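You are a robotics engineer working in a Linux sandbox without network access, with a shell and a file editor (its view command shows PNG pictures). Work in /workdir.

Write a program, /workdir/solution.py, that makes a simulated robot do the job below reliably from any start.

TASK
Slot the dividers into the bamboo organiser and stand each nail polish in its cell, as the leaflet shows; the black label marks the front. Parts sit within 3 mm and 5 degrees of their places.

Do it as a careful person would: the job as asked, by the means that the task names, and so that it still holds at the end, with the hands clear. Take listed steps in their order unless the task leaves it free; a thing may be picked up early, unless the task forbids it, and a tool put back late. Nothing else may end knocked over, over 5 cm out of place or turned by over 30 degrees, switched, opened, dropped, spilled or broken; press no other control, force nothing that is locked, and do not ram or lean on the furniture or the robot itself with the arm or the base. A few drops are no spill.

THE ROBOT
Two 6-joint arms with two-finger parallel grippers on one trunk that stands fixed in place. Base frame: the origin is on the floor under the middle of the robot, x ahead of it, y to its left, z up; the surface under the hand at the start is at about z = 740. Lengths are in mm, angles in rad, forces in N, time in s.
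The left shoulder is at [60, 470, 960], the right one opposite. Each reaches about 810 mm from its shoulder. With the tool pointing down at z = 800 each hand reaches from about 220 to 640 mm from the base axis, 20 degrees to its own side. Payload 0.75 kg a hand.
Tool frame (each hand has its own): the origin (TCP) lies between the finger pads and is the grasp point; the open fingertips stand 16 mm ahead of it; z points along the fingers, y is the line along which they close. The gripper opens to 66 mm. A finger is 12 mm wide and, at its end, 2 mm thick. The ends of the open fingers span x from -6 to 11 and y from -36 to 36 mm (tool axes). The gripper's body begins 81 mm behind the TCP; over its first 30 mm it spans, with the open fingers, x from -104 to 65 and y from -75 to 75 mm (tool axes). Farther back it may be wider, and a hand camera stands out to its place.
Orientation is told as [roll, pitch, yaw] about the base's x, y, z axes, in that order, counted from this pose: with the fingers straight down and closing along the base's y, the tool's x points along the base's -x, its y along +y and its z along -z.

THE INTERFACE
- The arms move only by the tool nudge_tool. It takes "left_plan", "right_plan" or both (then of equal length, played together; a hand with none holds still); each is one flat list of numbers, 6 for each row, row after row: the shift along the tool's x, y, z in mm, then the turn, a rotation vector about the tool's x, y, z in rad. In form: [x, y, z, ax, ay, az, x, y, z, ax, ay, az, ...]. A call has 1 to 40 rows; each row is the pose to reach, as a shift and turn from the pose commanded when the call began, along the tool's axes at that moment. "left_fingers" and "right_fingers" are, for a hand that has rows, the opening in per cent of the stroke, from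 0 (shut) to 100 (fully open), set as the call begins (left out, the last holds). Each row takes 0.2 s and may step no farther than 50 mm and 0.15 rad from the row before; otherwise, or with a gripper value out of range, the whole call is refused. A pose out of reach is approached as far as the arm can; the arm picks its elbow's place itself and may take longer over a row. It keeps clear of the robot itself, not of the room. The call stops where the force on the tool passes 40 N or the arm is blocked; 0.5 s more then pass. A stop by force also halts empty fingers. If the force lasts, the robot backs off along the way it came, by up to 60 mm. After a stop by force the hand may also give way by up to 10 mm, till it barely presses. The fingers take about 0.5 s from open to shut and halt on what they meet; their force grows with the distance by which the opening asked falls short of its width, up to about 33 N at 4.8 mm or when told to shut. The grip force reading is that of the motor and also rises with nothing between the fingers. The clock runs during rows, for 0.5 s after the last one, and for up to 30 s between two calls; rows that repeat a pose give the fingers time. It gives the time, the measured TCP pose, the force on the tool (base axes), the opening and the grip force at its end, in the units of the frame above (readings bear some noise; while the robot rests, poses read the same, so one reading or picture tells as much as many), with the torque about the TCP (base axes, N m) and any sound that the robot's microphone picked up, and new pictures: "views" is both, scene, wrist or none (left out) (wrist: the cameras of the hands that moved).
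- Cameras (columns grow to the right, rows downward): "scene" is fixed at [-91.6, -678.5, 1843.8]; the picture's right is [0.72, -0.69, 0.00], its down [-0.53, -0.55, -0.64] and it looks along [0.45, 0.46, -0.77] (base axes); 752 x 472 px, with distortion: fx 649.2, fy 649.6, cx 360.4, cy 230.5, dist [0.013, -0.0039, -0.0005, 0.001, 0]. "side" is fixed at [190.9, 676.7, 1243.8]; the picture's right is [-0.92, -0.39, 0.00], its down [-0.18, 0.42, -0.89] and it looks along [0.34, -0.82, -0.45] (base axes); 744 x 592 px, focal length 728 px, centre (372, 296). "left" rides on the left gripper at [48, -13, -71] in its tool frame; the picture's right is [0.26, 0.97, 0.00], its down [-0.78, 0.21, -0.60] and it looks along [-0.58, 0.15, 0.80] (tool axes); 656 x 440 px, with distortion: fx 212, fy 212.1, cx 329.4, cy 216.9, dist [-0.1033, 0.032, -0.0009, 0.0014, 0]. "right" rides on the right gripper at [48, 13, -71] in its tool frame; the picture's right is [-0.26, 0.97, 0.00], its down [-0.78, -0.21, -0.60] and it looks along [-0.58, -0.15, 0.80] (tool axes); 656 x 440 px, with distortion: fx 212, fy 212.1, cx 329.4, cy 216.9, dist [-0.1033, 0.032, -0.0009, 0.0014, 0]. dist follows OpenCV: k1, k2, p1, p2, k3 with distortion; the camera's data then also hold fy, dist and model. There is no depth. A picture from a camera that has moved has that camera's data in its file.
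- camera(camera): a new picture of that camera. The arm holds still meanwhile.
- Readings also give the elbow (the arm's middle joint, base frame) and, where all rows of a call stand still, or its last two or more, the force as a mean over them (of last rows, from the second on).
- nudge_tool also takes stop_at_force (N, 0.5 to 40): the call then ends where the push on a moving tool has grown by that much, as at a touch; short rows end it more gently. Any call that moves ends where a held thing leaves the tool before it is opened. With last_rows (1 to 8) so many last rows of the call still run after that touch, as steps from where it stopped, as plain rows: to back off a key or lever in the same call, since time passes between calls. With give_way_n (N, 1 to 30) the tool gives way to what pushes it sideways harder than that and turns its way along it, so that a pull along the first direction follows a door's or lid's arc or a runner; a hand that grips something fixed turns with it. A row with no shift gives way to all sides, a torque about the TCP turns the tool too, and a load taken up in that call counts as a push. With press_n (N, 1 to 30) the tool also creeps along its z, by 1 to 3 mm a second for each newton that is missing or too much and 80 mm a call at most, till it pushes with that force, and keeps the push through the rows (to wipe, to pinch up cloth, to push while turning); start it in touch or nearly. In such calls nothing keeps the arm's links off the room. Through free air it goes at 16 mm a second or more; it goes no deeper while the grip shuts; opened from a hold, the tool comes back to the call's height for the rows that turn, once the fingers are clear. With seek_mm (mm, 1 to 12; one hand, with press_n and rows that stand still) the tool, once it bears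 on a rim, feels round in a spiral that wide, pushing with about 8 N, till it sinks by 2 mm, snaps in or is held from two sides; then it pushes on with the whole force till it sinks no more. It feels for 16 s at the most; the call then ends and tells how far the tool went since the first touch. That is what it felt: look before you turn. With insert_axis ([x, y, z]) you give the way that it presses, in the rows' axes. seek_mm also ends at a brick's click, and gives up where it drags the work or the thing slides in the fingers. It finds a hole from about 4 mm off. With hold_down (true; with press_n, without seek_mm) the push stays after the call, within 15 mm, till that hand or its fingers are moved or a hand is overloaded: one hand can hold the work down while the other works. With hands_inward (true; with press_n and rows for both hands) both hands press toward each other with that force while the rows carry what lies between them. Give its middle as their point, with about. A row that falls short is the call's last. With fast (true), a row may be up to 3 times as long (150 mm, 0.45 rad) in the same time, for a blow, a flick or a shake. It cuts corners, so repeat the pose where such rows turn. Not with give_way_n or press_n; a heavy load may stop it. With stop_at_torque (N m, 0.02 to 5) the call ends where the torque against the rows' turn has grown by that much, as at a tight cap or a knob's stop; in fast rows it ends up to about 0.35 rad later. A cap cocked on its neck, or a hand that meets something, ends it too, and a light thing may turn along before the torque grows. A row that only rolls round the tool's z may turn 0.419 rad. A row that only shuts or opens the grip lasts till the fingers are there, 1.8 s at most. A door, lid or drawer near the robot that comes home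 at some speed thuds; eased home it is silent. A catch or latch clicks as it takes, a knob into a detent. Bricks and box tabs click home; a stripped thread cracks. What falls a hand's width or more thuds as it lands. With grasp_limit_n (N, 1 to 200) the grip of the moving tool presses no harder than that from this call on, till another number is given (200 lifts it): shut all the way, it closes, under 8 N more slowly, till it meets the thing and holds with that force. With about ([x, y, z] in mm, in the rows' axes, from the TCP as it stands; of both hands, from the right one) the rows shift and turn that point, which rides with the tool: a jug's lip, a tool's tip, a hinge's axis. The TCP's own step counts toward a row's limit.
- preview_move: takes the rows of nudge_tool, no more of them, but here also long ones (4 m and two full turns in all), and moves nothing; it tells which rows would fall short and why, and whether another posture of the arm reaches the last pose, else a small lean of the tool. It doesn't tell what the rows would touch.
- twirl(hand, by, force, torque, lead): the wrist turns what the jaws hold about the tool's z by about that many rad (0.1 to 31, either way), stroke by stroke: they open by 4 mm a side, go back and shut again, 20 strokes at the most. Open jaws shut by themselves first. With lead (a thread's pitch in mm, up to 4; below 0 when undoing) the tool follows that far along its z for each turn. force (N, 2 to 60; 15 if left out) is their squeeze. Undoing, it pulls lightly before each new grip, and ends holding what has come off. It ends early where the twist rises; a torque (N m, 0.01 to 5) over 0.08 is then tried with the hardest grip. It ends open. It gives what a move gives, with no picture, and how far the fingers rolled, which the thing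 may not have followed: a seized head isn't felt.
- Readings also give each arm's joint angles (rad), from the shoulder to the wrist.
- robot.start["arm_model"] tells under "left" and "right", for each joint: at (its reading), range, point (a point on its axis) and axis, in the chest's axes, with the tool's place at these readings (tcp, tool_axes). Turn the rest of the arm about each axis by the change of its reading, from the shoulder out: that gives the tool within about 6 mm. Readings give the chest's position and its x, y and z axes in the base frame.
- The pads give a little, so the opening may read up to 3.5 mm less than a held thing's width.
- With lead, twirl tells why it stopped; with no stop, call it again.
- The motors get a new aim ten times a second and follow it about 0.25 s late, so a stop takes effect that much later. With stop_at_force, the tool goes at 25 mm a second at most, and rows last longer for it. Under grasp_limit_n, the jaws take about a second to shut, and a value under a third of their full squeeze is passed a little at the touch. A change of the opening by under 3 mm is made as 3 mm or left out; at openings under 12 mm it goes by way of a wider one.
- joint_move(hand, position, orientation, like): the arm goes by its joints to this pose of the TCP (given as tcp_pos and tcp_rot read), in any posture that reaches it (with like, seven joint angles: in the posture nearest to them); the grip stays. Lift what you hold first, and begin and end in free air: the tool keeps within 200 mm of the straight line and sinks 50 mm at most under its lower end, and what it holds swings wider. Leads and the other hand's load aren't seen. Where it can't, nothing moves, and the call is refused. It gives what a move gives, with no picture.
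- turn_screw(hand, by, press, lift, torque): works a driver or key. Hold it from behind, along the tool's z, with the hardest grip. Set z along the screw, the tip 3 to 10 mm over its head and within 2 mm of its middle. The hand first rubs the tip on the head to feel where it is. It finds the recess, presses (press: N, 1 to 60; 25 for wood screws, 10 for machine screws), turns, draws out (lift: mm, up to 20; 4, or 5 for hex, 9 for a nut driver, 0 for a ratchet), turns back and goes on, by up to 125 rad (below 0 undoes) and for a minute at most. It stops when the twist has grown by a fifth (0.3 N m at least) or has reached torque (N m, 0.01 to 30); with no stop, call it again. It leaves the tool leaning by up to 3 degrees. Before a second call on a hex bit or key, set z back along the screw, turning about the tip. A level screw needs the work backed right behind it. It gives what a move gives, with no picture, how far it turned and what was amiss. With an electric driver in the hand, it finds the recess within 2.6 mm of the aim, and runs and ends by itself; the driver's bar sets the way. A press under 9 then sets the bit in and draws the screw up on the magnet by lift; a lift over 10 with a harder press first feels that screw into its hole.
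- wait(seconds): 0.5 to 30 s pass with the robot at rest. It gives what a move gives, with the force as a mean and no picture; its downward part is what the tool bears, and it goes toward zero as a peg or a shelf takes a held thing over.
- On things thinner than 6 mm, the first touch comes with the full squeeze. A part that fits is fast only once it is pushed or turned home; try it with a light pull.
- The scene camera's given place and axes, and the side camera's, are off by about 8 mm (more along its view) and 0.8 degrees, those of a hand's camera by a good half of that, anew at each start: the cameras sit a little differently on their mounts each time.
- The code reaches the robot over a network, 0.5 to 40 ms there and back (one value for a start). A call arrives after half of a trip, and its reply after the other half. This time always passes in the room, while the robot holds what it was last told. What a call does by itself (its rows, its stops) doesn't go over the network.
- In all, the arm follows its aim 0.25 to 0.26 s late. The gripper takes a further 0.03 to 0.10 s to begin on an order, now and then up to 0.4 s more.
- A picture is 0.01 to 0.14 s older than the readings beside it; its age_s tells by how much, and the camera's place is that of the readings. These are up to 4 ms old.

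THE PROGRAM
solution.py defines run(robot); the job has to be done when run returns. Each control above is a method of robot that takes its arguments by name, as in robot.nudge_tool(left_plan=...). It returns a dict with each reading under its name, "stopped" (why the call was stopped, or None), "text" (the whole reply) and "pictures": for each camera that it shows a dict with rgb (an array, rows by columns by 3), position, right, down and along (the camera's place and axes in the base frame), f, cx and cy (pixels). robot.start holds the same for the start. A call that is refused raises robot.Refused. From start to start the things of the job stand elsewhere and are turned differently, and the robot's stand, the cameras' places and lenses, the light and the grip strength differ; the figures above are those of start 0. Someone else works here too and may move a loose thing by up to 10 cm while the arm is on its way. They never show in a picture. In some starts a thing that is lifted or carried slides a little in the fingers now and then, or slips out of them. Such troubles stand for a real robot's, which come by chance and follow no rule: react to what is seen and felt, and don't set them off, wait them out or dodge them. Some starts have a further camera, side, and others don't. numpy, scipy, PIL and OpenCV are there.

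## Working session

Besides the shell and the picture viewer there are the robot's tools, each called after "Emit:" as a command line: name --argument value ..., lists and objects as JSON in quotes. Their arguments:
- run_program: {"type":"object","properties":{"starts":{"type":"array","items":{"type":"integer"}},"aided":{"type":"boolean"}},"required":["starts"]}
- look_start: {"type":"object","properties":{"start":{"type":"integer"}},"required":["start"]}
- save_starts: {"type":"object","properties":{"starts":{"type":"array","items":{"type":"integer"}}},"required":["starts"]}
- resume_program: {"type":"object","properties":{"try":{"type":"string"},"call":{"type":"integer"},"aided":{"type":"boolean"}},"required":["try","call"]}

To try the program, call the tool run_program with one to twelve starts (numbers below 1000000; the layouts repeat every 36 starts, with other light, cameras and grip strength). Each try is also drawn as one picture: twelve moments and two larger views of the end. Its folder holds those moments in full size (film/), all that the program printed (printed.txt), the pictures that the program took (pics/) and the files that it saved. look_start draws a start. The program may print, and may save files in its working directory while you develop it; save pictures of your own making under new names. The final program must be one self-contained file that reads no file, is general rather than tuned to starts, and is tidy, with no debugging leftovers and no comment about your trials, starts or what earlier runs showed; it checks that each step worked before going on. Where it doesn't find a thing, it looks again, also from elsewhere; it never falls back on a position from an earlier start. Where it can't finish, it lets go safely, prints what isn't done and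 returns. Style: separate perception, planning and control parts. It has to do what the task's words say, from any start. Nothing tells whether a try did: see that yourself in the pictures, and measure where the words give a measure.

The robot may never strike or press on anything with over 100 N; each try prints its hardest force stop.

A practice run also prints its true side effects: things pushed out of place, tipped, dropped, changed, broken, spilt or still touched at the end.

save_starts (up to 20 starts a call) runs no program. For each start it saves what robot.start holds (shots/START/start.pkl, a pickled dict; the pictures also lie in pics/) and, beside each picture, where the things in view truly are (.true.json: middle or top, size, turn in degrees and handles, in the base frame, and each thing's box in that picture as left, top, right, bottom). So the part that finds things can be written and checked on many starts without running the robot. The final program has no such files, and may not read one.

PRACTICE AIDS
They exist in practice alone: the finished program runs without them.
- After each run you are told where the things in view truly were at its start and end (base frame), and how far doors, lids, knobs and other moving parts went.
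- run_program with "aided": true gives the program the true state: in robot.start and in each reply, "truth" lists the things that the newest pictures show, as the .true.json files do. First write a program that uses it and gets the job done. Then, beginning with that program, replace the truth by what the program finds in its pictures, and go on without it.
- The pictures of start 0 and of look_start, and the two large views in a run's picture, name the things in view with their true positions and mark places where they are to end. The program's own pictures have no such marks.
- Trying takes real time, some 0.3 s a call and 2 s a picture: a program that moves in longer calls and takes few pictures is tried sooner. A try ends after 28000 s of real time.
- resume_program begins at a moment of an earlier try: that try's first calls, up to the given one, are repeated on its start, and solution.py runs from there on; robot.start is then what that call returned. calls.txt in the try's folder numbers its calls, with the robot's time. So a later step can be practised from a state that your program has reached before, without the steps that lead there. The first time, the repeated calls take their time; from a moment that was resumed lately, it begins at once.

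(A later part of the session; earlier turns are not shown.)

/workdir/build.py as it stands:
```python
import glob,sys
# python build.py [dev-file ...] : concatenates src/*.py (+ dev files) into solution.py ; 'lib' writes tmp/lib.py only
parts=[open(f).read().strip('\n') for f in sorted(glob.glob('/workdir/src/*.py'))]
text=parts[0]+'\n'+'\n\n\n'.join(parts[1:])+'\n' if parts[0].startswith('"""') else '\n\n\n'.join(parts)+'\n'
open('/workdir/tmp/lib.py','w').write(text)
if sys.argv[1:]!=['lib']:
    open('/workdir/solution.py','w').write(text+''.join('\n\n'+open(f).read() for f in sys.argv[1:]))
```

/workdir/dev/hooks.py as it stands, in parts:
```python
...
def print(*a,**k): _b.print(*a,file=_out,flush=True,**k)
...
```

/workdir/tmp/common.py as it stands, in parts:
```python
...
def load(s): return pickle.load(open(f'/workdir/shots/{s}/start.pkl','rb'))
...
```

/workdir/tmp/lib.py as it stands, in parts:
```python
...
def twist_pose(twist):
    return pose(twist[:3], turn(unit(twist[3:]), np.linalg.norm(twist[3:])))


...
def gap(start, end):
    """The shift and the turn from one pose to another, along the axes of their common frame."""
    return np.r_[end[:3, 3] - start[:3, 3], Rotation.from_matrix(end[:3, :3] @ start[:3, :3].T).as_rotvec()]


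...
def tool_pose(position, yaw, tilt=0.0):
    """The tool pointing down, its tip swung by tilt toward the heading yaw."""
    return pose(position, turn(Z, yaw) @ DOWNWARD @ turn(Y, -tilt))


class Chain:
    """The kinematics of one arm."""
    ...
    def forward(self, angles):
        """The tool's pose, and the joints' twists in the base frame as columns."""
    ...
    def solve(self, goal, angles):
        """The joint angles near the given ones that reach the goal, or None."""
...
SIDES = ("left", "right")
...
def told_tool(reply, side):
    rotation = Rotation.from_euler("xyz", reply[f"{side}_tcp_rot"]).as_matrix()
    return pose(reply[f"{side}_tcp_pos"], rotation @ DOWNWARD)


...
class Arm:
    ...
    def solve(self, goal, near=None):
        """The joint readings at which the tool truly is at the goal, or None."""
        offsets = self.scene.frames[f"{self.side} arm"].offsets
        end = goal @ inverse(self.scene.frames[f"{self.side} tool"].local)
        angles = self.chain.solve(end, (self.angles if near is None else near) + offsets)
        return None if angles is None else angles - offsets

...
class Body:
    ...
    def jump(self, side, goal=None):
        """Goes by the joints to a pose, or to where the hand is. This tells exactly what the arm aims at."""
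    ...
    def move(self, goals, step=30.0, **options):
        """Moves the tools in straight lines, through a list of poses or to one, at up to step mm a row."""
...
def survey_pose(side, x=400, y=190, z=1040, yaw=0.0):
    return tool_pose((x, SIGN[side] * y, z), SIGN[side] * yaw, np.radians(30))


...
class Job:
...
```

```bash
cd /workdir && cat src/70_control.py src/80_job.py; cat dev/hooks.py dev/exp1.py; cat dev/opts.json
```

```text
# --------------------------------------------------------------------------------------------------
# Control, part 1: moving the soft arms. A joint rests short of its aim by a lag that depends on the
# way it last moved; the lags are learnt on the go and put into the rows.
# --------------------------------------------------------------------------------------------------

class Trouble(Exception):
    """A step that did not work."""


class Arm:
    SAG = np.array([0, 8, 3, 0, 0, 0]) / 1000
    FRICTION = np.array([2, 16, 6, 2, 3, 2.5]) / 1000
    LEAST_STEP = 0.0012

    def __init__(self, side, scene):
        self.side, self.scene, self.chain = side, scene, scene.chains[side]
        self.lag = {1: self.SAG - self.FRICTION, -1: self.SAG + self.FRICTION}
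        self.way = np.zeros(6)
        self.in_step = False
        self.aim = self.angles - self.SAG

    @property
    def angles(self):
        return self.scene.angles[self.side]

    @property
    def tool(self):
        return self.scene.pose(f"{self.side} tool")

    def solve(self, goal, near=None):
        """The joint readings at which the tool truly is at the goal, or None."""
        offsets = self.scene.frames[f"{self.side} arm"].offsets
        end = goal @ inverse(self.scene.frames[f"{self.side} tool"].local)
        angles = self.chain.solve(end, (self.angles if near is None else near) + offsets)
        return None if angles is None else angles - offsets

    def course(self, goals):
        """Joint readings for a series of tool poses; those out of reach on the way are bridged."""
        known, course = [-1], [self.angles]
        for index, goal in enumerate(goals):
            angles = self.solve(goal, course[-1])
            if angles is not None:
                known.append(index)
                course.append(angles)
        if known[-1] != len(goals) - 1:
            raise Trouble(f"the {self.side} hand cannot reach {np.round(goals[-1][:3, 3])}")
        return np.array([np.interp(range(len(goals)), known, joint) for joint in np.transpose(course)]).T

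    def lag_for(self, way):
        return np.where(way > 0, self.lag[1], np.where(way < 0, self.lag[-1], (self.lag[1] + self.lag[-1]) / 2))

    def aims(self, course):
        """The aims that make the joints follow a course. A joint with no way to go is left slack."""
        held, self.way, aims = self.angles.copy(), np.zeros(6), []
        self.began = held.copy()
        for angles in course:
            moves = np.abs(angles - held) > self.LEAST_STEP
            self.way = np.where(moves, np.sign(angles - held), self.way)
            held = np.where(moves | ((angles - held) * self.way > 0), angles, held)
            aims.append(held - self.lag_for(self.way))
        return aims

    def rows(self, aims):
        """The rows of one call, which count from the pose aimed at so far."""
        start = inverse(self.chain.forward(self.aim)[0])
        self.aim = aims[-1]
        return [float(value) for aim in aims for value in pose_twist(start @ self.chain.forward(aim)[0])]

    def step_size(self, first, second):
        """How many rows a change of aim needs at the least."""
        step = gap(self.chain.forward(first)[0], self.chain.forward(second)[0])
        return max(np.linalg.norm(step[:3]) / 45, np.linalg.norm(step[3:]) / 0.13, np.abs(second - first).max() / 0.2)

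    def learn_lags(self):
        lags = self.angles - self.aim
        stuck = (self.angles - self.began) * self.way < 0.002
        for joint in np.flatnonzero(self.way):
            way = int(self.way[joint])
            surprise = lags[joint] - self.lag[way][joint]
            if not stuck[joint]:
                self.lag[way][joint] += 0.7 * surprise
                self.lag[-way][joint] += 0.2 * surprise
            elif surprise * way < 0:
                self.lag[way][joint] += surprise
        middle = (self.lag[1] + self.lag[-1]) / 2
        friction = np.clip(middle - self.lag[1], 0.0005, 2.5 * self.FRICTION)
        self.lag = {1: middle - friction, -1: middle + friction}


class Body:
    """Both arms, their grippers and the cameras."""

    def __init__(self, robot, scene):
        self.robot, self.scene = robot, scene
        self.arms = {side: Arm(side, scene) for side in SIDES}
        self.holding = {side: False for side in SIDES}
        self.reply = robot.start

    def _take(self, reply):
        self.reply = reply
        self.scene.read(reply)

    def tool(self, side):
        return self.arms[side].tool

    def jump(self, side, goal=None):
        """Goes by the joints to a pose, or to where the hand is. This tells exactly what the arm aims at."""
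        arm = self.arms[side]
        aim = arm.angles - arm.lag_for(np.zeros(6)) if goal is None else arm.chain.posture(goal)
        place = arm.chain.forward(aim)[0]
        self._take(self.robot.joint_move(
            hand=side, position=place[:3, 3].tolist(), like=np.insert(aim, 2, 0).tolist(),
            orientation=Rotation.from_matrix(place[:3, :3] @ DOWNWARD).as_euler("xyz").tolist()))
        arm.aim, arm.in_step = aim, not self.reply["stopped"]

    def play(self, aims, openings=None, **options):
        """Plays aims for one or both arms, and tells whether they ran to their end."""
        rows = {side: [] for side in aims}
        last = {side: self.arms[side].aim for side in aims}
        for row in zip(*aims.values()):
            count = int(max(self.arms[side].step_size(last[side], aim) for side, aim in zip(aims, row))) + 1
            for side, aim in zip(aims, row):
                rows[side] += [last[side] + (aim - last[side]) * (i + 1) / count for i in range(count)]
                last[side] = aim
        options.update({f"{side}_fingers": 100 * opening / FULL_OPENING for side, opening in (openings or {}).items()})
        for first in range(0, len(next(iter(rows.values()))), 40):
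            plans = {f"{side}_plan": self.arms[side].rows(rows[side][first:first + 40]) for side in aims}
            self._take(self.robot.nudge_tool(**plans, **options))
            if self.reply["stopped"] or "out of reach" in self.reply["text"]:
                for side in aims:
                    arm = self.arms[side]
                    arm.aim, arm.in_step = arm.angles - arm.lag_for(np.zeros(6)), False
                return False
        return True

    def follow(self, goals, free=True, openings=None, rest=1, **options):
        """Takes the tools through series of poses, one a row. Lags are learnt where nothing is touched."""
        aims = {side: self.arms[side].aims(self.arms[side].course(poses)) for side, poses in goals.items()}
        done = self.play({side: rows + rows[-1:] * rest for side, rows in aims.items()}, openings, **options)
        for side in goals if done and free else ():
            self.arms[side].learn_lags()
        return done

    def move(self, goals, step=30.0, **options):
        """Moves the tools in straight lines, through a list of poses or to one, at up to step mm a row."""
        corners = {side: [self.tool(side)] + (goal if isinstance(goal, list) else [goal]) for side, goal in goals.items()}
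        poses = {side: [] for side in goals}
        for side, points in corners.items():
            for start, end in zip(points, points[1:]):
                count = int(1.5 * np.linalg.norm(gap(start, end) * Chain.LEVER) / step) + 2
                poses[side] += [blend(start, end, (1 - np.cos(np.pi * (i + 1) / count)) / 2) for i in range(count)]
        longest = max(map(len, poses.values()))
        return self.follow({side: rows + rows[-1:] * (longest - len(rows)) for side, rows in poses.items()}, **options)

    def settle(self, goals, tolerance=1.5, tries=3, **options):
        """Moves through free air, then corrects until the tools are within tolerance mm of the goals."""
        if not self.move(goals, **options):
            return False
        for _ in range(tries):
            ends = {side: goal[-1] if isinstance(goal, list) else goal for side, goal in goals.items()}
            off = {side: end for side, end in ends.items()
                   if np.linalg.norm(gap(self.tool(side), end) * (1, 1, 0.5, 100, 100, 100)) > tolerance}
            if not off or not self.move(off):
                return not off
        return True

    def fingers(self, openings, **options):
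        """Opens or shuts grippers with the arms left slack where they are."""
        aims = {side: self.arms[side].aims([self.arms[side].angles] * 4) for side in openings}
        self.play(aims, openings, **options)

    def look(self, camera):
        picture = self.robot.camera(camera=camera)["pictures"][camera]
        return self.scene.view(picture, camera, camera in SIDES and not self.holding[camera])
# --------------------------------------------------------------------------------------------------
# Control, part 2: the job, step by step.
# --------------------------------------------------------------------------------------------------

SAFE_HEIGHT = TABLE + 130
SIGN = {"left": 1, "right": -1}
OTHER = {"left": "right", "right": "left"}


def survey_pose(side, x=400, y=190, z=1040, yaw=0.0):
    return tool_pose((x, SIGN[side] * y, z), SIGN[side] * yaw, np.radians(30))


def misfit(place, target, half):
    """How far a divider is off a pose: along itself, and sideways and upward at its two ends."""
    ends = apply(inverse(target) @ place, [(-half, 0, -DIVIDER_HEIGHT), (half, 0, -DIVIDER_HEIGHT)])
    return ends[:, 0].mean(), ends[:, 1], ends[:, 2] + DIVIDER_HEIGHT


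def pivot_spread(fingers, shift, degrees):
    """The covariance of a held thing that slides between the pads and pivots about them."""
    effect = adjoint(fingers @ pose((3, 0, 8)))
    return effect @ spread((shift, 0.1, shift), (0.3, degrees, 0.3)) @ effect.T


class Job:
    def __init__(self, robot):
        self.scene = Scene(robot.start)
        self.body = Body(robot, self.scene)
        self.tray = None

    # Looking

    def see(self, view, name):
        seen = self.scene.track(view, name) if self.scene.knows(name) else False
        return self.scene.find(view, name) if seen is False and self.is_loose(name) else bool(seen)

    def is_loose(self, name):
        return not self.scene.knows(name) or self.scene.parent(name) == "table"

    def observe(self, cameras, names):
        """Takes a picture with each camera and refines the named things; gives those that were seen."""
        seen = set()
        for camera in cameras:
            view = self.body.look(camera)
            seen |= {name for name in names if self.see(view, name)}
        return seen

    def survey(self):
        for side in SIDES:
            self.body.jump(side, survey_pose(side))
        wanted = ["organiser", "rack"] + list(CELLS)
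        for x, y, z, yaw in ((400, 190, 1040, 0), (440, 260, 1000, -0.4), (330, 160, 1080, 0.2)):
            self.body.move({side: survey_pose(side, x, y, z, yaw) for side in SIDES},
                           openings={side: FULL_OPENING for side in SIDES})
            self.observe(["left"], wanted[:2])
            self.observe(["right"], wanted[:1] + wanted[2:])
            if all(map(self.scene.knows, wanted)):
                break
        else:
            raise Trouble("not found: " + ", ".join(name for name in wanted if not self.scene.knows(name)))
        feet = np.array([self.scene.pose(colour)[:2, 3] for colour in CELLS])
        self.tray = rectangle(pose((*(feet.max(0) + feet.min(0)) / 2, 0)), np.ptp(feet, axis=0) / 2 + 41)

    def obstacles(self):
        return [rectangle(self.scene.pose("rack"), RACK_HALF), self.tray]

    # Moving

    def within_reach(self, side, goal):
        """The pose, leant away from the shoulder by as little as brings it within reach."""
        chain = self.scene.chains[side]
        axis = turn(Z, heading(chain, goal[:3, 3])) @ -Y
        leant = (pose(goal[:3, 3], turn(axis, angle) @ goal[:3, :3]) for angle in np.radians(np.arange(0, 40)))
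        return next((place for place in leant if chain.stretch(place) < FULL_STRETCH), goal)

    def travel(self, goals, height=SAFE_HEIGHT, **options):
        """Takes hands to poses by way of a safe height."""
        routes = {}
        for side, goal in goals.items():
            start = self.body.tool(side)
            far = np.linalg.norm(gap(start, goal)[[0, 1, 3, 4, 5]] * (1, 1, 100, 100, 100)) > 15
            routes[side] = [self.within_reach(side, shifted(place, Z * (height - place[2, 3])))
                            for place in (start, goal) if far and place[2, 3] < height - 3] + [goal]
        if not self.body.settle(routes, **options):
            raise Trouble("a hand was stopped on its way")

    # Sliding the organiser

    def slide(self, goal, tolerance=6.0):
        body, scene = self.body, self.scene
        for _ in range(6):
            start = scene.pose("organiser")
            if np.linalg.norm(gap(start, goal) * Chain.LEVER) < tolerance:
                return
            path = plan_slide(start, goal, self.obstacles())
            if path is None:
                raise Trouble("no free way for the organiser")
            grips, count = plan_wall_grips(scene.chains, path)
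            self.travel({side: self.within_reach(side, shifted(start @ grips[side], Z * 50)) for side in SIDES},
                        tries=0, openings={side: 38 for side in SIDES})
            if not self.observe(SIDES, ["organiser"]):
                raise Trouble("the organiser is not seen")
            if np.linalg.norm(gap(start, scene.pose("organiser")) * Chain.LEVER) > 15:
                continue
            start = scene.pose("organiser")
            body.settle({side: shifted(start @ grips[side], Z * 26) for side in SIDES}, tolerance=3)
            body.settle({side: start @ grips[side] for side in SIDES}, tolerance=3, tries=1, step=12)
            body.fingers({side: 0 for side in SIDES})
            grips = {side: scene.pose(f"{side} tool", "organiser") for side in SIDES}
            if all(7 < scene.opening[side] < 15 for side in SIDES):
                places = [blend(a, b, part) for a, b in zip([start, *path[1:]], path[1:count]) for part in (0.5, 1)]
                body.follow({side: [place @ grips[side] for place in places] for side in SIDES}, free=False, rest=2)
            body.fingers({side: 38 for side in SIDES})
            moved = blend(*[body.tool(side) @ inverse(grips[side]) for side in SIDES], 0.5)
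            scene.place("organiser", "table", flat_pose(*moved[:2, 3], start[2, 3], yaw_of(moved)), level_spread(5, 2))
            body.move({side: self.within_reach(side, shifted(body.tool(side), Z * 70)) for side in SIDES})
            self.observe(SIDES, ["organiser"])
        raise Trouble("the organiser does not slide to where it is wanted")

    def prepare(self, stages):
        """Slides the organiser to where the first of these stages can be done, unless it stands well."""
        start = self.scene.pose("organiser")
        if stage_efforts(self.scene.chains, start, stages[0]).max() > MOST_EFFORT:
            path = plan_workplace(self.scene.chains, start, self.obstacles(), stages)
            if path is None:
                raise Trouble("no place for the organiser within reach")
            self.slide(path[-1], tolerance=10.0)

    # Dividers

    def take_divider(self, name, slot):
        body, scene, kind = self.body, self.scene, DIVIDER_KINDS[name]
        plan = plan_divider(scene.chains["left"], kind, scene.pose(name), scene.pose("organiser") @ slot)
        if plan is None:
            raise Trouble(f"{name} is out of reach")
        grip, source_half, slot_half = plan
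        self.travel({"left": self.within_reach("left", shifted(scene.pose(name) @ source_half @ grip, Z * 70)),
                     "right": watching_pose("right", (scene.pose("organiser") @ slot)[:3, 3] + Z * 20)},
                    tries=0, openings={"left": 22, "right": FULL_OPENING})
        self.observe(["left"], ["rack"])
        body.settle({"left": shifted(scene.pose(name) @ source_half @ grip, Z * 25)}, tolerance=2.5)
        body.settle({"left": scene.pose(name) @ source_half @ grip}, step=10, tries=1)
        body.fingers({"left": 0})
        if not 1 < scene.opening["left"] < 7:
            raise Trouble(f"{name} is not in the fingers")
        held = scene.pose("left fingers") @ np.eye(4)
        local = inverse(held) @ scene.pose(name) @ source_half
        local = pose(local[:3, 3] * (1, 0, 1), turn(Y, np.arctan2(-local[2, 0], local[0, 0])))
        scene.put(name, "left fingers", local, spread((1.5, 0.3, 1.2), (0.7, 0.7, 0.3)))
        body.holding["left"] = True
        body.move({"left": shifted(body.tool("left"), Z * DIVIDER_LIFT)}, step=15)
        return slot @ slot_half

    def tool_for(self, name, side, place):
        """The tool's pose that puts a held thing at a pose in the organiser."""
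        return self.scene.pose("organiser") @ place @ self.scene.pose(f"{side} tool", name)

    def put_divider(self, name, slot):
        body, scene, half = self.body, self.scene, DIVIDER_HALF[DIVIDER_KINDS[name]]

        def entry(inset, near, far):
            corner = pose((inset - half, 0, near), turn(Y, (near - far) / (2 * half)))
            return slot @ corner @ pose((half, 0, DIVIDER_HEIGHT))

        def report(text):
            along, across, up = misfit(scene.pose(name, "organiser"), slot, half)
            print("  ", text, np.round(along, 2), across.round(2), (up - 40).round(2), body.reply["left_ft_force"])

        def check(text):
            report(text)
            scene.loosen(name, pivot_spread(scene.pose("left fingers", name), 0.5, 2.0))
            scene.loosen("organiser", level_spread(0.7, 0.2))
            self.observe(SIDES[::-1], ["organiser", name])
            report("   seen")

        hover = entry(1.8, 6, 22)
        self.travel({"left": self.tool_for(name, "left", shifted(hover, Z * 10))}, height=TABLE + RIM + 58, tries=0)
        self.observe(SIDES, ["organiser", name])
        for attempt in range(7):
            body.move({"left": self.tool_for(name, "left", hover)}, step=8)
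            if attempt == 1:
                self.observe(SIDES, ["organiser", name])
            along, across, up = misfit(scene.pose(name, "organiser"), hover, half)
            report("hover")
            if attempt >= 1 and abs(along) < 0.9 and np.abs(across).max() < 0.7 and np.abs(up).max() < 2.5:
                break
        for text, place in (("dip", entry(1.8, -8, 8)), ("push", entry(-1.5, -8, 8)), ("level", entry(-1.2, -9, -9)),
                            ("down", entry(0, -43, -43))):
            body.move({"left": self.tool_for(name, "left", place)}, step=5, free=False)
            check(text)
        body.fingers({"left": 18})
        body.holding["left"] = False
        scene.place(name, "organiser", scene.pose(name), spread((0.6, 0.4, 2), (0.3, 1.0, 0.2)))
        scene.loosen("organiser", level_spread(1.5, 0.5))
        body.move({"left": self.within_reach("left", shifted(body.tool("left"), Z * 80))}, step=20)
        seen = self.observe(SIDES[::-1], ["organiser", name])
        report("seated")
        if name not in seen or misfit(scene.pose(name, "organiser"), slot, half)[2].max() > 4:
            raise Trouble("not seated")

    # Bottles

    def take_bottle(self, colour):
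        body, scene, chain = self.body, self.scene, self.scene.chains["right"]
        cell = (scene.pose("organiser") @ CELLS[colour])[:3, 3]
        foot = scene.pose(colour)[:3, 3]
        tilt = best_tilt(lambda t: max(bottle_strain(chain, point, t) for point in (foot, cell)))
        tilt = TILTS[-1] if tilt is None else max(tilt, np.radians(20))
        grip = bottle_grip(heading(chain, foot), tilt)
        self.travel({"right": self.within_reach("right", shifted(pose(foot) @ grip, Z * 65)),
                     "left": watching_pose("left", cell + Z * 50)}, tries=0, openings={"right": 44, "left": FULL_OPENING})
        self.observe(["right"], [colour])
        foot = scene.pose(colour)[:3, 3]
        body.settle({"right": shifted(pose(foot) @ grip, Z * 30)}, tolerance=2.5)
        body.settle({"right": pose(foot) @ grip}, step=10, tries=1)
        body.fingers({"right": 0})
        if not 12 < scene.opening["right"] < 21:
            raise Trouble(f"the {colour} bottle is not in the fingers")
        local = scene.pose(colour, "right fingers")
        local[1, 3] -= apply(local, Z * 60)[1]
        scene.put(colour, "right fingers", local, spread((2, 2, 1.5), (1.5, 1.5, 0)))
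        body.holding["right"] = True

    def put_bottle(self, colour):
        body, scene, chain = self.body, self.scene, self.scene.chains["right"]

        def tool_at(height):
            foot = (scene.pose("organiser") @ CELLS[colour])[:3, 3] + Z * height
            held = scene.pose("right tool", colour)
            return flat_pose(*foot, heading(chain, foot) - np.arctan2(held[1, 2], held[0, 2])) @ held

        carry = BOTTLE_CARRY + scene.pose("right tool", colour)[2, 3]
        self.travel({"right": tool_at(RIM + 4)}, height=carry, tries=0)
        self.observe(SIDES, ["organiser", colour])
        body.settle({"right": tool_at(RIM)}, tolerance=2)
        body.settle({"right": tool_at(7)}, tolerance=1.0, step=10)
        print("  low", scene.pose(colour, "organiser")[:3, 3] - CELLS[colour][:3, 3])
        body.move({"right": tool_at(-2)}, step=5, free=False)
        print("  down", scene.pose(colour, "organiser")[:3, 3] - CELLS[colour][:3, 3])
        body.fingers({"right": 32})
        body.holding["right"] = False
        scene.put(colour, "organiser", CELLS[colour], spread((2.5, 2.5, 0.3), (0.5, 0.5, 0)))
        body.move({"right": self.within_reach("right", shifted(body.tool("right"), Z * 70))}, step=15)
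        seen = self.observe(SIDES, ["organiser", colour])
        print("  stands", seen, scene.pose(colour, "organiser")[:3, 3] - CELLS[colour][:3, 3])

    def do(self):
        self.survey()
        home = self.scene.pose("organiser")
        for kind, slot in SLOTS:
            self.prepare(["long", "short", "bottles"][kind == "short":])
            name = next(name for name in DIVIDER_KINDS if DIVIDER_KINDS[name] == kind and self.scene.parent(name) == "rack")
            self.put_divider(name, self.take_divider(name, slot))
        for colour in CELLS:
            self.prepare(["bottles"])
            self.take_bottle(colour)
            self.put_bottle(colour)
        self.slide(home)
        self.travel({side: survey_pose(side) for side in SIDES}, tries=0)


def run(robot):
    job = Job(robot)
    try:
        job.do()
    except Trouble as trouble:
        print("Not done:", trouble)
# ---- development hooks (not part of the final program)
import pickle as _pk, os as _os, copy as _copy, time as _time, traceback as _tb
np.set_printoptions(precision=2,suppress=True,linewidth=200)
import json as _json, builtins as _b
_OPT=_json.load(open('/workdir/dev/opts.json')); _out=open('dbg.txt','w')
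def print(*a,**k): _b.print(*a,file=_out,flush=True,**k)
_S=dict(n=0,log=[],looks=[],fits=[],truth=None,moves=[])
class _Robot:
    def __init__(s,r): s.r=r; s.start=r.start; s.Refused=r.Refused
    def __getattr__(s,k):
        f=getattr(s.r,k)
        def g(**kw):
            o=f(**kw); _S['n']+=1
            _S['log'].append((k,kw,{a:b for a,b in o.items() if a!='pictures'}))
            if o.get('truth'): _S['truth']=o['truth']
            if o.get('stopped') or 'out of reach' in o['text'] or 'sound' in o['text'] or 'heard' in o['text']: print('[%d] !!'%_S['n'],k,o['stopped'],[l for l in o['text'].split('\n') if not l.startswith(('left_','right_','chest','time'))and 'joints allow' not in l])
            return o
        return g
def _versus(names):
    sc=_S.get('scene'); T=_S['truth']; org=[t for t in T or [] if 'organiser' in t['name']]
    if not org or not sc.knows('organiser'): return ''
    O=flat_pose(*org[0]['centre'][:2],740,np.radians(org[0]['yaw']+90)); out=''
    for n in dict.fromkeys(names):
        if n in('organiser','rack') or not sc.knows(n) or sc.parent(n)=='table': continue
        e=apply(sc.pose(n,'organiser'),Z*(39 if n in CELLS else -20)); w=apply(O,e)
        t=min([t for t in T if ('bottle' in t['name'])==(n in CELLS)],key=lambda t:np.linalg.norm(t['centre']-w))
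        out+='| %s true-est %s tilt %s'%(n[:3]+n[-1],(t['centre']-w).round(1),t['tilt'])
    return out
def _flush():
    if _S['fits']:
        v=_S['fits'][0][0]; im=cv2.resize(v.rgb[:,:,::-1].astype(np.uint8),None,fx=1.5,fy=1.5,interpolation=cv2.INTER_CUBIC); txt=''
        for _,name,f in _S['fits']:
            txt+=' %s %.2f/%d s%.1f'%(name[:3]+name[-1],f.share,f.in_view,getattr(f,'surprise',-1))
            for p,g in zip(getattr(f,'pixels',[]),getattr(f,'good',[])): cv2.circle(im,tuple(int(round(16*c)) for c in (p+.5)*1.5-.5),14,(255,0,0) if g else (0,0,255),-1,cv2.LINE_AA,4)
        cv2.putText(im,'%d'%v.n+txt[:110],(5,im.shape[0]-8),0,0.55,(0,255,255),1,cv2.LINE_AA); cv2.imwrite('d%03d.jpg'%v.n,im,[1,88])
        print('   [%d] %s:%s'%(v.n,v.camera[:5],txt[:150]),_versus([n for _,n,f in _S['fits']]))
    _S['fits']=[]
_fit=Scene.fit
def _fit2(self,view,name):
    f=_fit(self,view,name)
    if _S['fits'] and _S['fits'][0][0] is not view: _flush()
    _S['fits'].append((view,name,f)); return f
Scene.fit=_fit2
_look=Body.look
def _look2(self,camera):
    _flush(); v=_look(self,camera); v.n=_S['n']; _S['scene']=self.scene
    sc=_copy.copy(self.scene); sc.frames={k:_copy.copy(f) for k,f in sc.frames.items()}; sc.covariance=sc.covariance.copy()
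    for k in ('angles','opening','shapes'): setattr(sc,k,dict(getattr(sc,k)))
    _S['looks'].append((v.n,camera,{k:(dict(vars(f),chain=None),type(f).__name__) for k,f in sc.frames.items()},sc.covariance.astype(np.float32),sc.angles,sc.opening,list(sc.shapes)))
    return v
Body.look=_look2
_follow=Body.follow
def _follow2(self,goals,free=True,**kw):
    _flush(); n0=_S['n']; want={s:self.arms[s].solve(g[-1]) if len(g)<6 else self.arms[s].course(g)[-1] for s,g in goals.items()}; q0={s:self.arms[s].angles for s in goals}
    r=_follow(self,goals,free,**kw)
    for s,g in goals.items():
        a=self.arms[s]; _S['moves'].append((_S['n'],s,free,q0[s],want[s],a.angles,a.aim,a.way,gap(g[-1],a.tool)))
    return r
Body.follow=_follow2
def _wrap(name):
    f=getattr(Job,name)
    def g(self,*a,**k):
        _flush(); print('[%d] t=%.0f %s'%(_S['n'],self.body.reply['time'],name),*[x for x in a if isinstance(x,(str,list))])
        _S[name]=_S.get(name,0)+1
        if _S[name]>_OPT.get(name,99): raise SystemError('dev stop')
        try: return f(self,*a,**k)
        finally: _flush()
    setattr(Job,name,g)
for _n in ('survey','slide','take_divider','put_divider','take_bottle','put_bottle'):
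    if hasattr(Job,_n): _wrap(_n)
_run=run
def run(robot):
    t=_time.time(); c=_time.process_time()
    try: _run(_Robot(robot))
    except Exception: print(_tb.format_exc())
    _flush(); print('calls',_S['n'],'looks',len(_S['looks']),'real %.0f cpu %.0f'%(_time.time()-t,_time.process_time()-c))
    _b.print(''.join(l[:160].rstrip()+'\n' for l in open('dbg.txt').readlines()[-3:]))
    _pk.dump(dict(start={k:v for k,v in robot.start.items() if k!='pictures'},log=_S['log'],looks=_S['looks'],moves=_S['moves']),open('log.pkl','wb'))
import pickle
def run(robot):
    job=Job(robot); body=job.body; rng=np.random.default_rng(1); LOG=[]
    for s in SIDES: body.jump(s,survey_pose(s))
    body.move({'right':tool_pose((400,-380,950),0.3,np.radians(22))}); body.move({'left':tool_pose((370,-20,900),-np.pi/2,np.radians(22))})
    base={s:body.arms[s].aim.copy() for s in SIDES}; sc=np.array([.6,1.8,1.3,1,1,1])
    for i in range(200):
        speed=[1.0,2.5,6.0,2.5,1.0][i//40]; ends={}; n=1
        for s in SIDES:
            a=body.arms[s]; size=rng.choice([0,0,4,8,12,16,22],6)*1e-3*sc*np.array([1,0,1,1,1,1])
            sg=np.where(rng.random(6)<0.5-(a.aim-base[s])/(0.12*sc),1,-1)
            if i%4==3: size[:]=0; size[1]=rng.choice([20,40])*1e-3
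            ends[s]=a.aim+size*sg
            n=max(n,int(np.linalg.norm(gap(a.chain.forward(a.aim)[0],a.chain.forward(ends[s])[0])*[1,1,1,100,100,100])/speed)+1)
        pre={s:(body.arms[s].aim.copy(),body.arms[s].angles.copy()) for s in SIDES}
        body.play({s:[pre[s][0]+(ends[s]-pre[s][0])*min(1,(k+1)/n) for k in range(n+1)] for s in SIDES})
        LOG.append({s:pre[s]+(body.arms[s].aim.copy(),body.arms[s].angles.copy(),body.arms[s].chain.solve(told_tool(body.reply,s),body.arms[s].angles)) for s in SIDES})
    pickle.dump(LOG,open('exp.pkl','wb'))
{"take_divider":5}
```

```bash
cd /workdir && cat > dev/exp2.py <<'EOF'
import pickle
def run(robot):
    job=Job(robot); body=job.body; LOG=[]
    for s in SIDES: body.jump(s,survey_pose(s))
    body.move({'right':tool_pose((400,-380,900),0.26,0.0)}); body.move({'left':tool_pose((370,-20,900),-np.pi/2,np.radians(22))})
    cmd={s:body.arms[s].chain.forward(body.arms[s].aim)[0] for s in SIDES}; aim={s:body.arms[s].aim.copy() for s in SIDES}
    def go(tag,shift,rot=(0,0,0),n=2):
        plans={}
        for s in SIDES:
            R=cmd[s][:3,:3]; tw=np.r_[R.T@np.array(shift,float),R.T@np.array(rot,float)]
            plans[s+'_plan']=[float(v) for k in range(n) for v in tw*min(1,(k+1)/max(1,n-1))]
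            cmd[s]=cmd[s]@twist_pose(tw); aim[s]=body.arms[s].chain.solve(cmd[s],aim[s])
        r=robot.nudge_tool(**plans)
        LOG.append((tag,{s:(cmd[s].copy(),aim[s].copy(),told_tool(r,s),np.array(r[s+'_joint angles'])[Chain.JOINTS],r[s+'_ft_force']) for s in SIDES},r['time']))
    for i in range(8): go('zero',(0,0,0))
    for rep in range(2):
        for i in range(12): go('down3',(0,0,-3))
        for i in range(12): go('up3',(0,0,3))
    for rep in range(8):
        go('cyc_up',(0,0,30),n=4); go('cyc_dn20',(0,0,-20),n=4); go('cyc_dn10',(0,0,-10),n=4)
    for i in range(8): go('zero',(0,0,0))
    for i in range(10): go('x+2',(2,0,0))
    for i in range(10): go('x-2',(-2,0,0))
    for i in range(10): go('y+2',(0,2,0))
    for i in range(10): go('y-2',(0,-2,0))
    for i in range(10): go('yaw+4',(0,0,0),(0,0,0.004))
    for i in range(10): go('yaw-4',(0,0,0),(0,0,-0.004))
    for i in range(10): go('rx+4',(0,0,0),(0.004,0,0))
    for i in range(10): go('rx-4',(0,0,0),(-0.004,0,0))
    pickle.dump(LOG,open('exp.pkl','wb'))
EOF
python build.py dev/exp2.py
```

```text
(no output)
```

Emit:
run_program --starts '[4]'

```text
start 4: the program ran to its end; ended at 177 s after 172 calls; force stops 0; side effects: none; picture: runs/013_start4/film.png
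truly, at the start (base frame, mm): long divider middle [568.0, 340.0, 765.0], turned -5.0 degrees; long divider middle [562.0, 274.0, 765.0], turned -5.0 degrees; long divider middle [557.0, 209.0, 765.0], turned -5.0 degrees; short divider middle [571.0, 373.0, 765.0], turned -5.0 degrees; short divider middle [565.0, 307.0, 765.0], turned -5.0 degrees; short divider middle [560.0, 242.0, 765.0], turned -5.0 degrees; short divider middle [554.0, 176.0, 765.0], turned -5.0 degrees; nail polish bottle middle [592.0, -337.0, 784.0], turned -90.0 degrees; nail polish bottle middle [528.0, -263.0, 784.0], turned -90.0 degrees; nail polish bottle middle [464.0, -337.0, 784.0], turned -90.0 degrees; nail polish bottle middle [656.0, -263.0, 784.0], turned -90.0 degrees; nail polish bottle middle [464.0, -263.0, 784.0], turned -90.0 degrees; nail polish bottle middle [528.0, -337.0, 784.0], turned -90.0 degrees; nail polish bottle middle [592.0, -263.0, 784.0], turned -90.0 degrees; bamboo organiser middle [540.0, -40.0, 763.0], turned -90.0 degrees; white tray middle [560.0, -300.0, 745.0], turned -90.0 degrees
truly, at the end (base frame, mm): long divider middle [568.0, 340.0, 765.0], turned -5.0 degrees; long divider middle [562.0, 274.0, 765.0], turned -5.0 degrees; long divider middle [557.0, 209.0, 765.0], turned -5.0 degrees; short divider middle [571.0, 373.0, 765.0], turned -5.0 degrees; short divider middle [565.0, 307.0, 765.0], turned -5.0 degrees; short divider middle [560.0, 242.0, 765.0], turned -5.0 degrees; short divider middle [554.0, 176.0, 765.0], turned -5.0 degrees; nail polish bottle middle [592.0, -337.0, 784.0], turned -90.0 degrees; nail polish bottle middle [528.0, -263.0, 784.0], turned -90.0 degrees; nail polish bottle middle [464.0, -337.0, 784.0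], turned -90.0 degrees; nail polish bottle middle [656.0, -263.0, 784.0], turned -90.0 degrees; nail polish bottle middle [464.0, -263.0, 784.0], turned -90.0 degrees; nail polish bottle middle [528.0, -337.0, 784.0], turned -90.0 degrees; nail polish bottle middle [592.0, -263.0, 784.0], turned -90.0 degrees; bamboo organiser middle [540.0, -40.0, 763.0], turned -90.0 degrees; white tray middle [560.0, -300.0, 745.0], turned -90.0 degrees
```

```bash
cd /workdir && cat > tmp/t7.py <<'EOF'
import pickle,sys,numpy as np
sys.path.insert(0,'/workdir/tmp')
from lib import *
np.set_printoptions(precision=1,suppress=True,linewidth=220)
L=pickle.load(open('runs/013_start4/exp.pkl','rb'))
s=sys.argv[1]; a,b=int(sys.argv[2]),int(sys.argv[3])
for i,(tag,d,t) in enumerate(L[a:b]):
    cmd,aim,tool,q,f=d[s]
    g=gap(cmd,tool)
    print('%3d %-8s'%(i+a,tag),' '.join('%5.1f'%v for v in g*[1,1,1,1e3,1e3,1e3]),'|',' '.join('%4.0f'%v for v in (q-aim)*1e3))
EOF
python build.py lib; python tmp/t7.py left 0 88
```

```text
  0 zero      -2.1   2.7  -8.8  13.8   9.2  -1.1 |    1    6   16    0   -6   -4
  1 zero      -2.0   2.6  -8.7  13.8   9.2  -1.1 |    1    6   16    2   -6   -4
  2 zero      -1.9   2.5  -8.7  11.8   7.3  -0.3 |    1    6   14    2   -6   -4
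  3 zero      -1.8   2.4  -8.6  11.8   7.3  -0.3 |    1    6   14    2   -6   -4
  4 zero      -1.6   2.2  -8.8  11.8   8.3  -2.7 |    1    8   13    2   -4   -4
  5 zero      -1.5   2.1  -8.8  11.8   8.3  -2.7 |    1    8   13    2   -4   -4
  6 zero      -1.5   2.0  -8.8  11.8   8.3  -2.7 |    1    8   13    2   -4   -4
  7 zero      -1.4   2.0  -8.9  11.8   8.3  -2.7 |    1    8   13    2   -4   -4
  8 down3     -1.6   1.4  -5.6   8.8   6.4  -6.0 |    1    5    8    2    0   -5
  9 down3     -1.3   1.1  -3.5   6.8   6.4  -6.0 |    1    4    3    0    5   -5
 10 down3     -1.5   1.4  -3.3   6.8   4.5  -5.2 |    1    1    6    3    1   -5
 11 down3     -1.1   1.3  -3.6   6.8   6.4  -4.0 |    1    5    4    2    2   -5
 12 down3     -0.8   0.7  -2.8   4.8   4.6  -3.2 |    1    2    4    2    2   -4
 13 down3     -0.7   0.8  -3.1   6.8   4.6  -3.2 |    1    5    1    2    4   -3
 14 down3     -1.0   0.8  -3.4   6.8   4.6  -3.2 |    1    6    1    0    3   -2
 15 down3     -1.3   1.2  -4.5   6.8   4.6  -1.2 |    1    5    7    3   -2   -4
 16 down3     -1.3   1.0  -4.0   6.8   4.6  -3.2 |    1    4    5    1    0   -4
 17 down3     -1.2   1.0  -3.5   6.8   4.6  -3.2 |    1    4    4    1    1   -5
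 18 down3     -1.3   1.0  -3.6   8.8   6.4  -4.0 |    1    5    1   -1    3   -3
 19 down3     -1.0   0.8  -3.4   6.8   4.5  -5.2 |    1    4    1    2    2   -3
 20 up3       -1.1   1.0  -6.7   6.8   4.6  -3.2 |    1    8    7    3   -5   -6
 21 up3       -2.2   2.1 -10.2  11.8  11.0  -5.8 |    1   12   10    5   -4   -8
 22 up3       -3.1   3.2 -13.4  16.8  14.8  -7.2 |    1   16   14    4   -4  -11
 23 up3       -3.4   3.7 -16.5  20.8  17.6  -5.3 |    1   20   16    4   -7  -11
 24 up3       -4.2   4.5 -19.1  25.8  20.4  -4.4 |    1   23   18    4   -4   -7
 25 up3       -4.2   4.6 -20.6  29.8  24.1  -5.8 |    1   27   15    4   -1   -9
 26 up3       -4.4   4.6 -22.5  31.8  26.0  -4.4 |    1   30   16    5   -3   -7
 27 up3       -3.8   4.2 -23.5  32.8  26.0  -4.4 |    1   34   13    5   -3   -7
 28 up3       -4.2   4.3 -24.9  34.8  28.9  -5.5 |    1   36   12    5   -1   -7
 29 up3       -4.0   4.5 -26.5  36.8  28.9  -5.5 |    1   39   11    4   -1   -8
 30 up3       -4.3   4.6 -28.2  39.8  32.6  -6.8 |    1   42   13    4   -2   -8
 31 up3       -4.6   5.0 -30.5  41.8  32.6  -6.8 |    1   46   15    5   -4  -10
 32 down3     -4.4   4.8 -27.1  41.8  32.6  -6.8 |    1   40   11    4    4   -7
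 33 down3     -3.0   3.7 -23.8  34.8  27.0  -4.8 |    1   37    6    2    1   -5
 34 down3     -2.5   3.2 -21.0  30.8  22.3  -3.0 |    1   34    3    1    3   -3
 35 down3     -2.6   3.6 -19.9  29.8  22.3  -5.0 |    1   31    8    2   -0   -5
 36 down3     -2.2   3.1 -17.1  24.8  19.4  -6.0 |    1   27    5    2   -0   -5
 37 down3     -2.2   2.9 -14.9  22.8  17.6  -4.3 |    1   24    5    2    2   -5
 38 down3     -1.9   2.2 -12.7  18.8  13.8  -3.9 |    1   20    4    2    3   -4
 39 down3     -1.8   2.3 -10.8  16.8  12.9  -2.5 |    1   17    5    1    1   -4
 40 down3     -2.1   2.5  -9.8  15.8  12.9  -3.5 |    1   13    8    1    1   -4
 41 down3     -1.6   2.0  -7.3  11.8   9.2  -3.1 |    1    9    6    1    1   -5
 42 down3     -1.4   1.6  -4.5  10.8   7.3  -4.3 |    1    5    3    1    5   -3
 43 down3     -1.1   0.8  -2.6   4.8   4.6  -5.2 |    1    3    1    2    5   -5
 44 up3       -1.1   0.9  -5.9   6.8   4.5  -5.2 |    1    7    5    3   -2   -8
 45 up3       -2.1   2.2  -9.2  11.8  11.0  -7.8 |    1   12    8    5   -2  -10
 46 up3       -2.6   3.0 -12.1  17.8  14.8  -5.2 |    1   16   10    4    0   -8
 47 up3       -2.9   3.3 -14.8  20.8  15.7  -5.6 |    1   20   12    4   -4  -11
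 48 up3       -2.8   4.3 -17.6  25.7  19.5   1.0 |   -1   23   15    0   -4   -0
 49 up3       -3.6   4.5 -20.4  32.7  22.4   2.0 |    1   27   15   -3   -3    4
 50 up3       -4.3   4.9 -22.4  36.7  24.3   0.3 |    1   29   16   -2   -1    2
 51 up3       -4.4   5.1 -25.1  36.7  26.2   0.6 |    1   33   18   -2   -7    0
 52 up3       -4.9   6.0 -28.0  41.7  29.0  -0.4 |    1   36   22   -1   -8   -0
 53 up3       -5.4   6.7 -30.4  44.7  30.9  -1.0 |    1   39   25   -1   -8   -1
 54 up3       -5.4   7.0 -31.4  48.7  34.7  -0.4 |    1   40   23   -1   -5   -0
 55 up3       -4.9   6.3 -32.0  48.7  34.7  -2.4 |    1   44   20   -2   -6   -1
 56 cyc_up    -3.2   3.9 -34.7  50.7  35.6  -2.7 |    1   52   12    0   -3   -1
 57 cyc_dn20  -1.1   1.9 -20.5  32.7  19.6   3.1 |    1   35   -3   -7    4    7
 58 cyc_dn10  -0.9   1.9 -15.2  24.8  13.9   1.2 |    1   25   -1   -5    3    4
 59 cyc_up    -3.2   4.4 -32.4  50.7  35.7  -0.7 |    1   49   13   -2    0    1
 60 cyc_dn20  -1.7   3.1 -19.8  34.7  20.5   2.7 |    1   32    2   -7    4    7
 61 cyc_dn10  -1.6   2.8 -15.6  25.7  14.0   5.2 |    1   20    9   -5   -1    8
 62 cyc_up    -3.7   4.8 -33.2  50.7  34.7  -0.4 |    1   47   19    0   -5   -1
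 63 cyc_dn20  -1.9   3.1 -19.5  32.7  21.5   2.4 |    1   30    4   -7    4    7
 64 cyc_dn10  -0.3   1.3 -10.8  20.8  11.1   3.2 |    1   20   -5   -7    6    8
 65 cyc_up    -3.3   4.6 -32.2  48.7  34.7  -2.4 |    1   45   17    0   -3   -1
 66 cyc_dn20  -0.9   1.7 -15.7  29.7  17.7   2.8 |    1   28   -6   -7    9    7
 67 cyc_dn10  -0.7   2.0 -11.3  21.8  13.0   2.5 |    1   18   -1   -7    6    8
 68 cyc_up    -2.7   4.1 -30.1  46.6  32.9   2.3 |    1   45   12   -2   -1    3
 69 cyc_dn20  -1.2   2.6 -17.2  29.7  17.7   3.8 |    1   27    1   -5    4    7
 70 cyc_dn10  -0.9   2.4 -11.5  22.7  12.1   4.9 |    1   17    2   -7    4    8
 71 cyc_up    -3.2   4.6 -30.9  48.7  33.8  -0.0 |    1   44   15   -2   -1    1
 72 cyc_dn20  -1.1   2.5 -16.2  29.7  17.7   3.8 |    1   27    1   -7    5    8
 73 cyc_dn10  -1.4   2.5 -12.6  21.8  13.0   1.5 |    1   17    7   -5   -1    4
 74 cyc_up    -2.6   3.9 -30.3  43.7  30.9  -0.1 |    1   42   17    0   -7   -1
 75 cyc_dn20  -1.5   3.2 -17.7  29.7  17.7   3.8 |    1   25    6   -7   -0    7
 76 cyc_dn10  -1.0   1.0  -9.8  17.8   9.3   5.0 |    3   15   -0   -7    1   11
 77 cyc_up    -3.4   3.4 -28.9  43.7  30.9   0.9 |    3   42   13   -2   -3    3
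 78 cyc_dn20  -1.8   1.9 -16.1  27.7  16.8   4.1 |    3   25    2   -7   -0   10
 79 cyc_dn10  -1.9   1.7 -11.1  20.8  11.1   3.2 |    3   15    6   -5    1    8
 80 zero      -2.5   2.4 -12.5  22.8  13.0   2.5 |    3   15    9   -5   -1    8
 81 zero      -2.6   2.5 -12.6  22.8  13.0   2.5 |    3   15   11   -5   -1    8
 82 zero      -2.6   2.6 -12.8  22.8  13.0   2.5 |    3   15   11   -5   -1    8
 83 zero      -2.7   2.6 -13.0  23.8  13.0   2.5 |    3   15   11   -5   -3    8
 84 zero      -2.7   2.7 -13.1  23.8  13.0   2.5 |    3   15   11   -5   -3    8
 85 zero      -2.8   2.7 -13.2  23.8  13.0   2.5 |    3   15   13   -5   -3    8
 86 zero      -2.8   2.8 -13.3  23.8  13.0   2.5 |    3   15   13   -5   -3    8
 87 zero      -2.8   2.8 -13.4  23.7  13.0   4.5 |    3   15   13   -5   -3    8
```

```bash
cd /workdir && python tmp/t7.py left 87 170
```

```text
 87 zero      -2.8   2.8 -13.4  23.7  13.0   4.5 |    3   15   13   -5   -3    8
 88 x+2       -4.7   2.8 -13.4  23.8  13.0   2.5 |    6   11   21   -5   -7    9
 89 x+2       -4.9   2.5 -10.8  20.8  11.1   3.2 |    7    6   20   -6   -5    9
 90 x+2       -4.3   1.8  -7.9  16.8   7.4   2.7 |    7    2   17   -6   -5   10
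 91 x+2       -3.9   2.9  -8.2  16.8   7.4   2.7 |    4   -0   23   -5   -6    8
 92 x+2       -3.3   3.5  -8.7  16.8   7.4   2.7 |    2    2   20   -6   -6    5
 93 x+2       -3.0   3.0  -8.1  16.8   7.4   2.7 |    3    3   15   -6   -3    7
 94 x+2       -2.4   2.2  -8.7  16.8   7.4   2.7 |    3    7   12   -6   -2    7
 95 x+2       -3.0   1.6  -8.2  16.8   7.4   2.7 |    4    8   11   -7   -1    9
 96 x+2       -1.9   1.9  -8.4  16.8   7.4   2.7 |    2   10    9   -7   -1    8
 97 x+2       -3.5   1.6  -8.7  16.8   7.4   2.7 |    5    6   15   -7   -4   10
 98 x-2       -1.5   1.5  -8.7  16.8   7.4   2.7 |    2   11    6   -7    1    8
 99 x-2        0.5   1.5  -8.9  16.8   7.4   2.7 |   -1   16   -3   -5    6    6
100 x-2        0.2   1.2 -11.4  18.8   9.2  -0.0 |   -1   20   -5   -4    5    4
101 x-2        0.3   1.6 -13.9  22.8  13.0   0.5 |   -0   25   -5   -4    4    2
102 x-2       -0.7   3.0 -18.7  29.8  17.7   0.8 |   -1   30   -1   -4    1    1
103 x-2       -1.1   3.5 -22.0  34.7  22.4   0.0 |   -1   35    4   -3    1    1
104 x-2       -1.6   4.4 -25.5  39.7  26.2   0.7 |   -0   40    5   -3    2    1
105 x-2       -1.7   4.2 -27.0  39.7  28.0  -0.1 |   -2   44    4   -3    2    1
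106 x-2       -1.4   4.8 -29.4  43.7  29.0  -0.4 |   -1   48    3   -2    2   -0
107 x-2       -1.9   3.7 -29.8  43.7  29.0  -0.4 |   -1   52   -1   -2    1    1
108 y+2       -3.2   3.8 -29.8  44.7  30.9   1.0 |    1   50    5   -4    0    5
109 y+2       -3.6   3.6 -29.3  46.7  29.0  -0.3 |    3   49    5   -5    2    5
110 y+2       -3.2   4.5 -28.2  44.7  30.9   1.0 |    1   46    4   -5    2    5
111 y+2       -3.6   3.4 -28.4  46.7  30.9   1.0 |    3   48    1   -6    5    7
112 y+2       -3.9   3.3 -28.9  44.7  30.9   1.0 |    3   48    2   -6    2    8
113 y+2       -4.0   2.9 -29.5  44.7  30.9   1.0 |    5   49    3   -6   -0    8
114 y+2       -3.7   2.8 -28.8  44.7  30.9   1.0 |    3   50    1   -6    2    7
115 y+2       -4.8   2.7 -28.2  43.7  30.9   0.9 |    5   46    5   -5   -0    9
116 y+2       -4.9   3.3 -28.1  44.7  30.9   1.0 |    5   45    8   -5   -2    6
117 y+2       -5.0   3.3 -28.1  42.7  30.9   0.9 |    5   44    8   -6   -1    7
118 y-2       -5.0   5.3 -27.9  42.7  30.9   0.9 |    3   38   18   -4   -5    3
119 y-2       -4.4   6.3 -25.6  39.7  29.0   1.6 |    0   32   23   -2   -7    1
120 y-2       -3.9   5.2 -22.1  34.7  24.3   3.3 |    1   26   22   -2   -7    2
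121 y-2       -3.0   4.4 -17.9  27.7  19.6   3.0 |    1   20   18   -2   -7    3
122 y-2       -3.8   4.8 -16.4  25.7  17.7   3.7 |    2   14   25   -1   -9    4
123 y-2       -2.8   4.4 -12.2  20.7  14.9   2.8 |    1    8   22   -1   -8    4
124 y-2       -2.7   4.1  -8.7  15.8   9.2   4.0 |    1    3   21   -2   -6    3
125 y-2       -2.8   4.1  -7.6  15.8   9.2   2.0 |    2   -0   24   -1   -7    2
126 y-2       -2.5   2.7  -7.6  15.8   8.3   2.3 |    1    4   16   -4   -4    3
127 y-2       -2.2   3.0  -7.8  15.8   8.3   2.3 |    1    4   15   -4   -4    3
128 yaw+4     -2.1   2.7  -8.1  15.7   8.3  -1.7 |    0    5   12   -3   -1   -1
129 yaw+4     -2.0   2.6  -8.0  15.7   8.4  -5.7 |   -0    8   11   -1    1   -6
130 yaw+4     -1.8   2.9  -8.2  16.7   9.4  -3.0 |   -1    9    9   -1    2   -3
131 yaw+4     -0.7   2.0  -8.4  11.7   6.6  -1.0 |   -1    9    9    0   -4   -3
132 yaw+4     -1.1   2.3  -8.6  13.6   8.5  -5.7 |   -2   10    7    2   -1   -7
133 yaw+4     -1.0   3.0  -9.2  17.5  11.5  -1.8 |   -2   11    6   -1    2   -1
134 yaw+4     -1.1   2.9  -9.3  17.5  11.5  -5.8 |   -1   11    5    1    4   -6
135 yaw+4     -0.2   1.8  -9.2  11.5   7.7  -3.3 |   -1   12    4    2   -2   -8
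136 yaw+4     -0.7   1.8  -9.5  13.4   9.7   0.9 |   -2   12    5    0    0    1
137 yaw+4     -0.8   2.0  -9.8  15.3  11.7  -3.8 |   -1   15    4    2    2   -4
138 yaw-4     -0.9   2.1 -10.0  15.4  11.6   0.2 |   -1   14    5    0    0    1
139 yaw-4     -1.0   2.1 -10.1  15.4  11.6   4.2 |   -0   14    6   -1   -2    5
140 yaw-4     -0.9   2.3 -10.3  16.5   9.7   5.0 |    0   13    7   -4   -3    6
141 yaw-4     -1.1   2.3 -10.4  17.5   9.7   8.0 |    1   13    8   -6   -5   11
142 yaw-4     -1.8   2.1 -11.0  17.6   9.6   3.0 |    1   12   11   -4   -6    6
143 yaw-4     -2.6   2.1 -11.2  15.6   9.5  -0.0 |    2   11   15   -2   -8   -1
144 yaw-4     -2.7   2.2 -11.4  15.6   9.4   4.0 |    2   11   17   -3  -10    4
145 yaw-4     -3.0   3.3 -11.8  22.7   9.4   3.0 |    3   10   18   -6   -6    6
146 yaw-4     -3.5   3.2 -11.7  20.7   9.3  -0.0 |    3    9   18   -6   -6    4
147 yaw-4     -3.4   3.1 -11.5  20.8   9.2   2.0 |    4    8   20   -7   -8    8
148 rx+4      -3.3   3.0 -11.4  16.8   9.2   2.0 |    3    7   24   -3  -13    5
149 rx+4      -3.8   3.2  -9.0  17.8  12.9  -1.4 |    2    5   18   -1   -0    2
150 rx+4      -2.3   2.8  -8.1  14.8   8.3  -1.6 |    1    5   15   -0   -4   -1
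151 rx+4      -2.2   2.7  -8.1  10.8   8.3  -1.6 |    0    3   20    3  -10   -4
152 rx+4      -2.1   3.7  -6.8  16.8   9.2  -1.9 |   -1    1   15   -4    3   -0
153 rx+4      -2.0   3.5  -6.8  12.8   9.2  -1.8 |   -1    1   19   -0   -2   -4
154 rx+4      -1.6   2.7  -6.8   9.8   9.2  -1.8 |   -2    3   15    4   -5   -5
155 rx+4      -0.8   2.6  -8.0  16.8   9.2  -0.7 |   -1   11    4   -3    6   -1
156 rx+4      -1.2   2.2  -8.0  12.8   9.2  -2.7 |    0    9    6    1    1   -4
157 rx+4      -1.2   2.1  -8.0   8.8   9.2  -0.7 |   -1    7   11    4   -5   -5
158 rx-4      -1.3   1.9  -8.0  12.8   9.2  -0.7 |    0    9    6    1    1   -2
159 rx-4      -1.3   1.9  -8.1  16.8   9.2  -2.7 |    1   11    2   -3    6    1
160 rx-4      -0.7   1.2  -8.8  16.8   6.4  -1.8 |    2   15   -1   -5    2    0
161 rx-4      -0.8   1.3  -9.0  20.8   7.3  -2.1 |    3   17   -4   -9    8    3
162 rx-4      -2.5   1.0 -13.4  18.8  11.1  -1.5 |    3   19    8    0   -4   -0
163 rx-4      -2.6   1.1 -13.6  22.8  12.9  -2.3 |    4   22    3   -4    1    3
164 rx-4      -2.6   1.2 -13.9  26.8  12.9  -4.3 |    5   24   -1   -7    7    5
165 rx-4      -1.9   2.1 -15.2  24.8  17.6  -6.1 |    1   26    1   -1    6   -3
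166 rx-4      -2.3   2.6 -19.0  26.8  17.6  -1.2 |    2   28   10   -1   -6   -0
167 rx-4      -2.4   2.8 -19.2  30.8  17.6  -1.2 |    3   29    6   -5   -1    3
```

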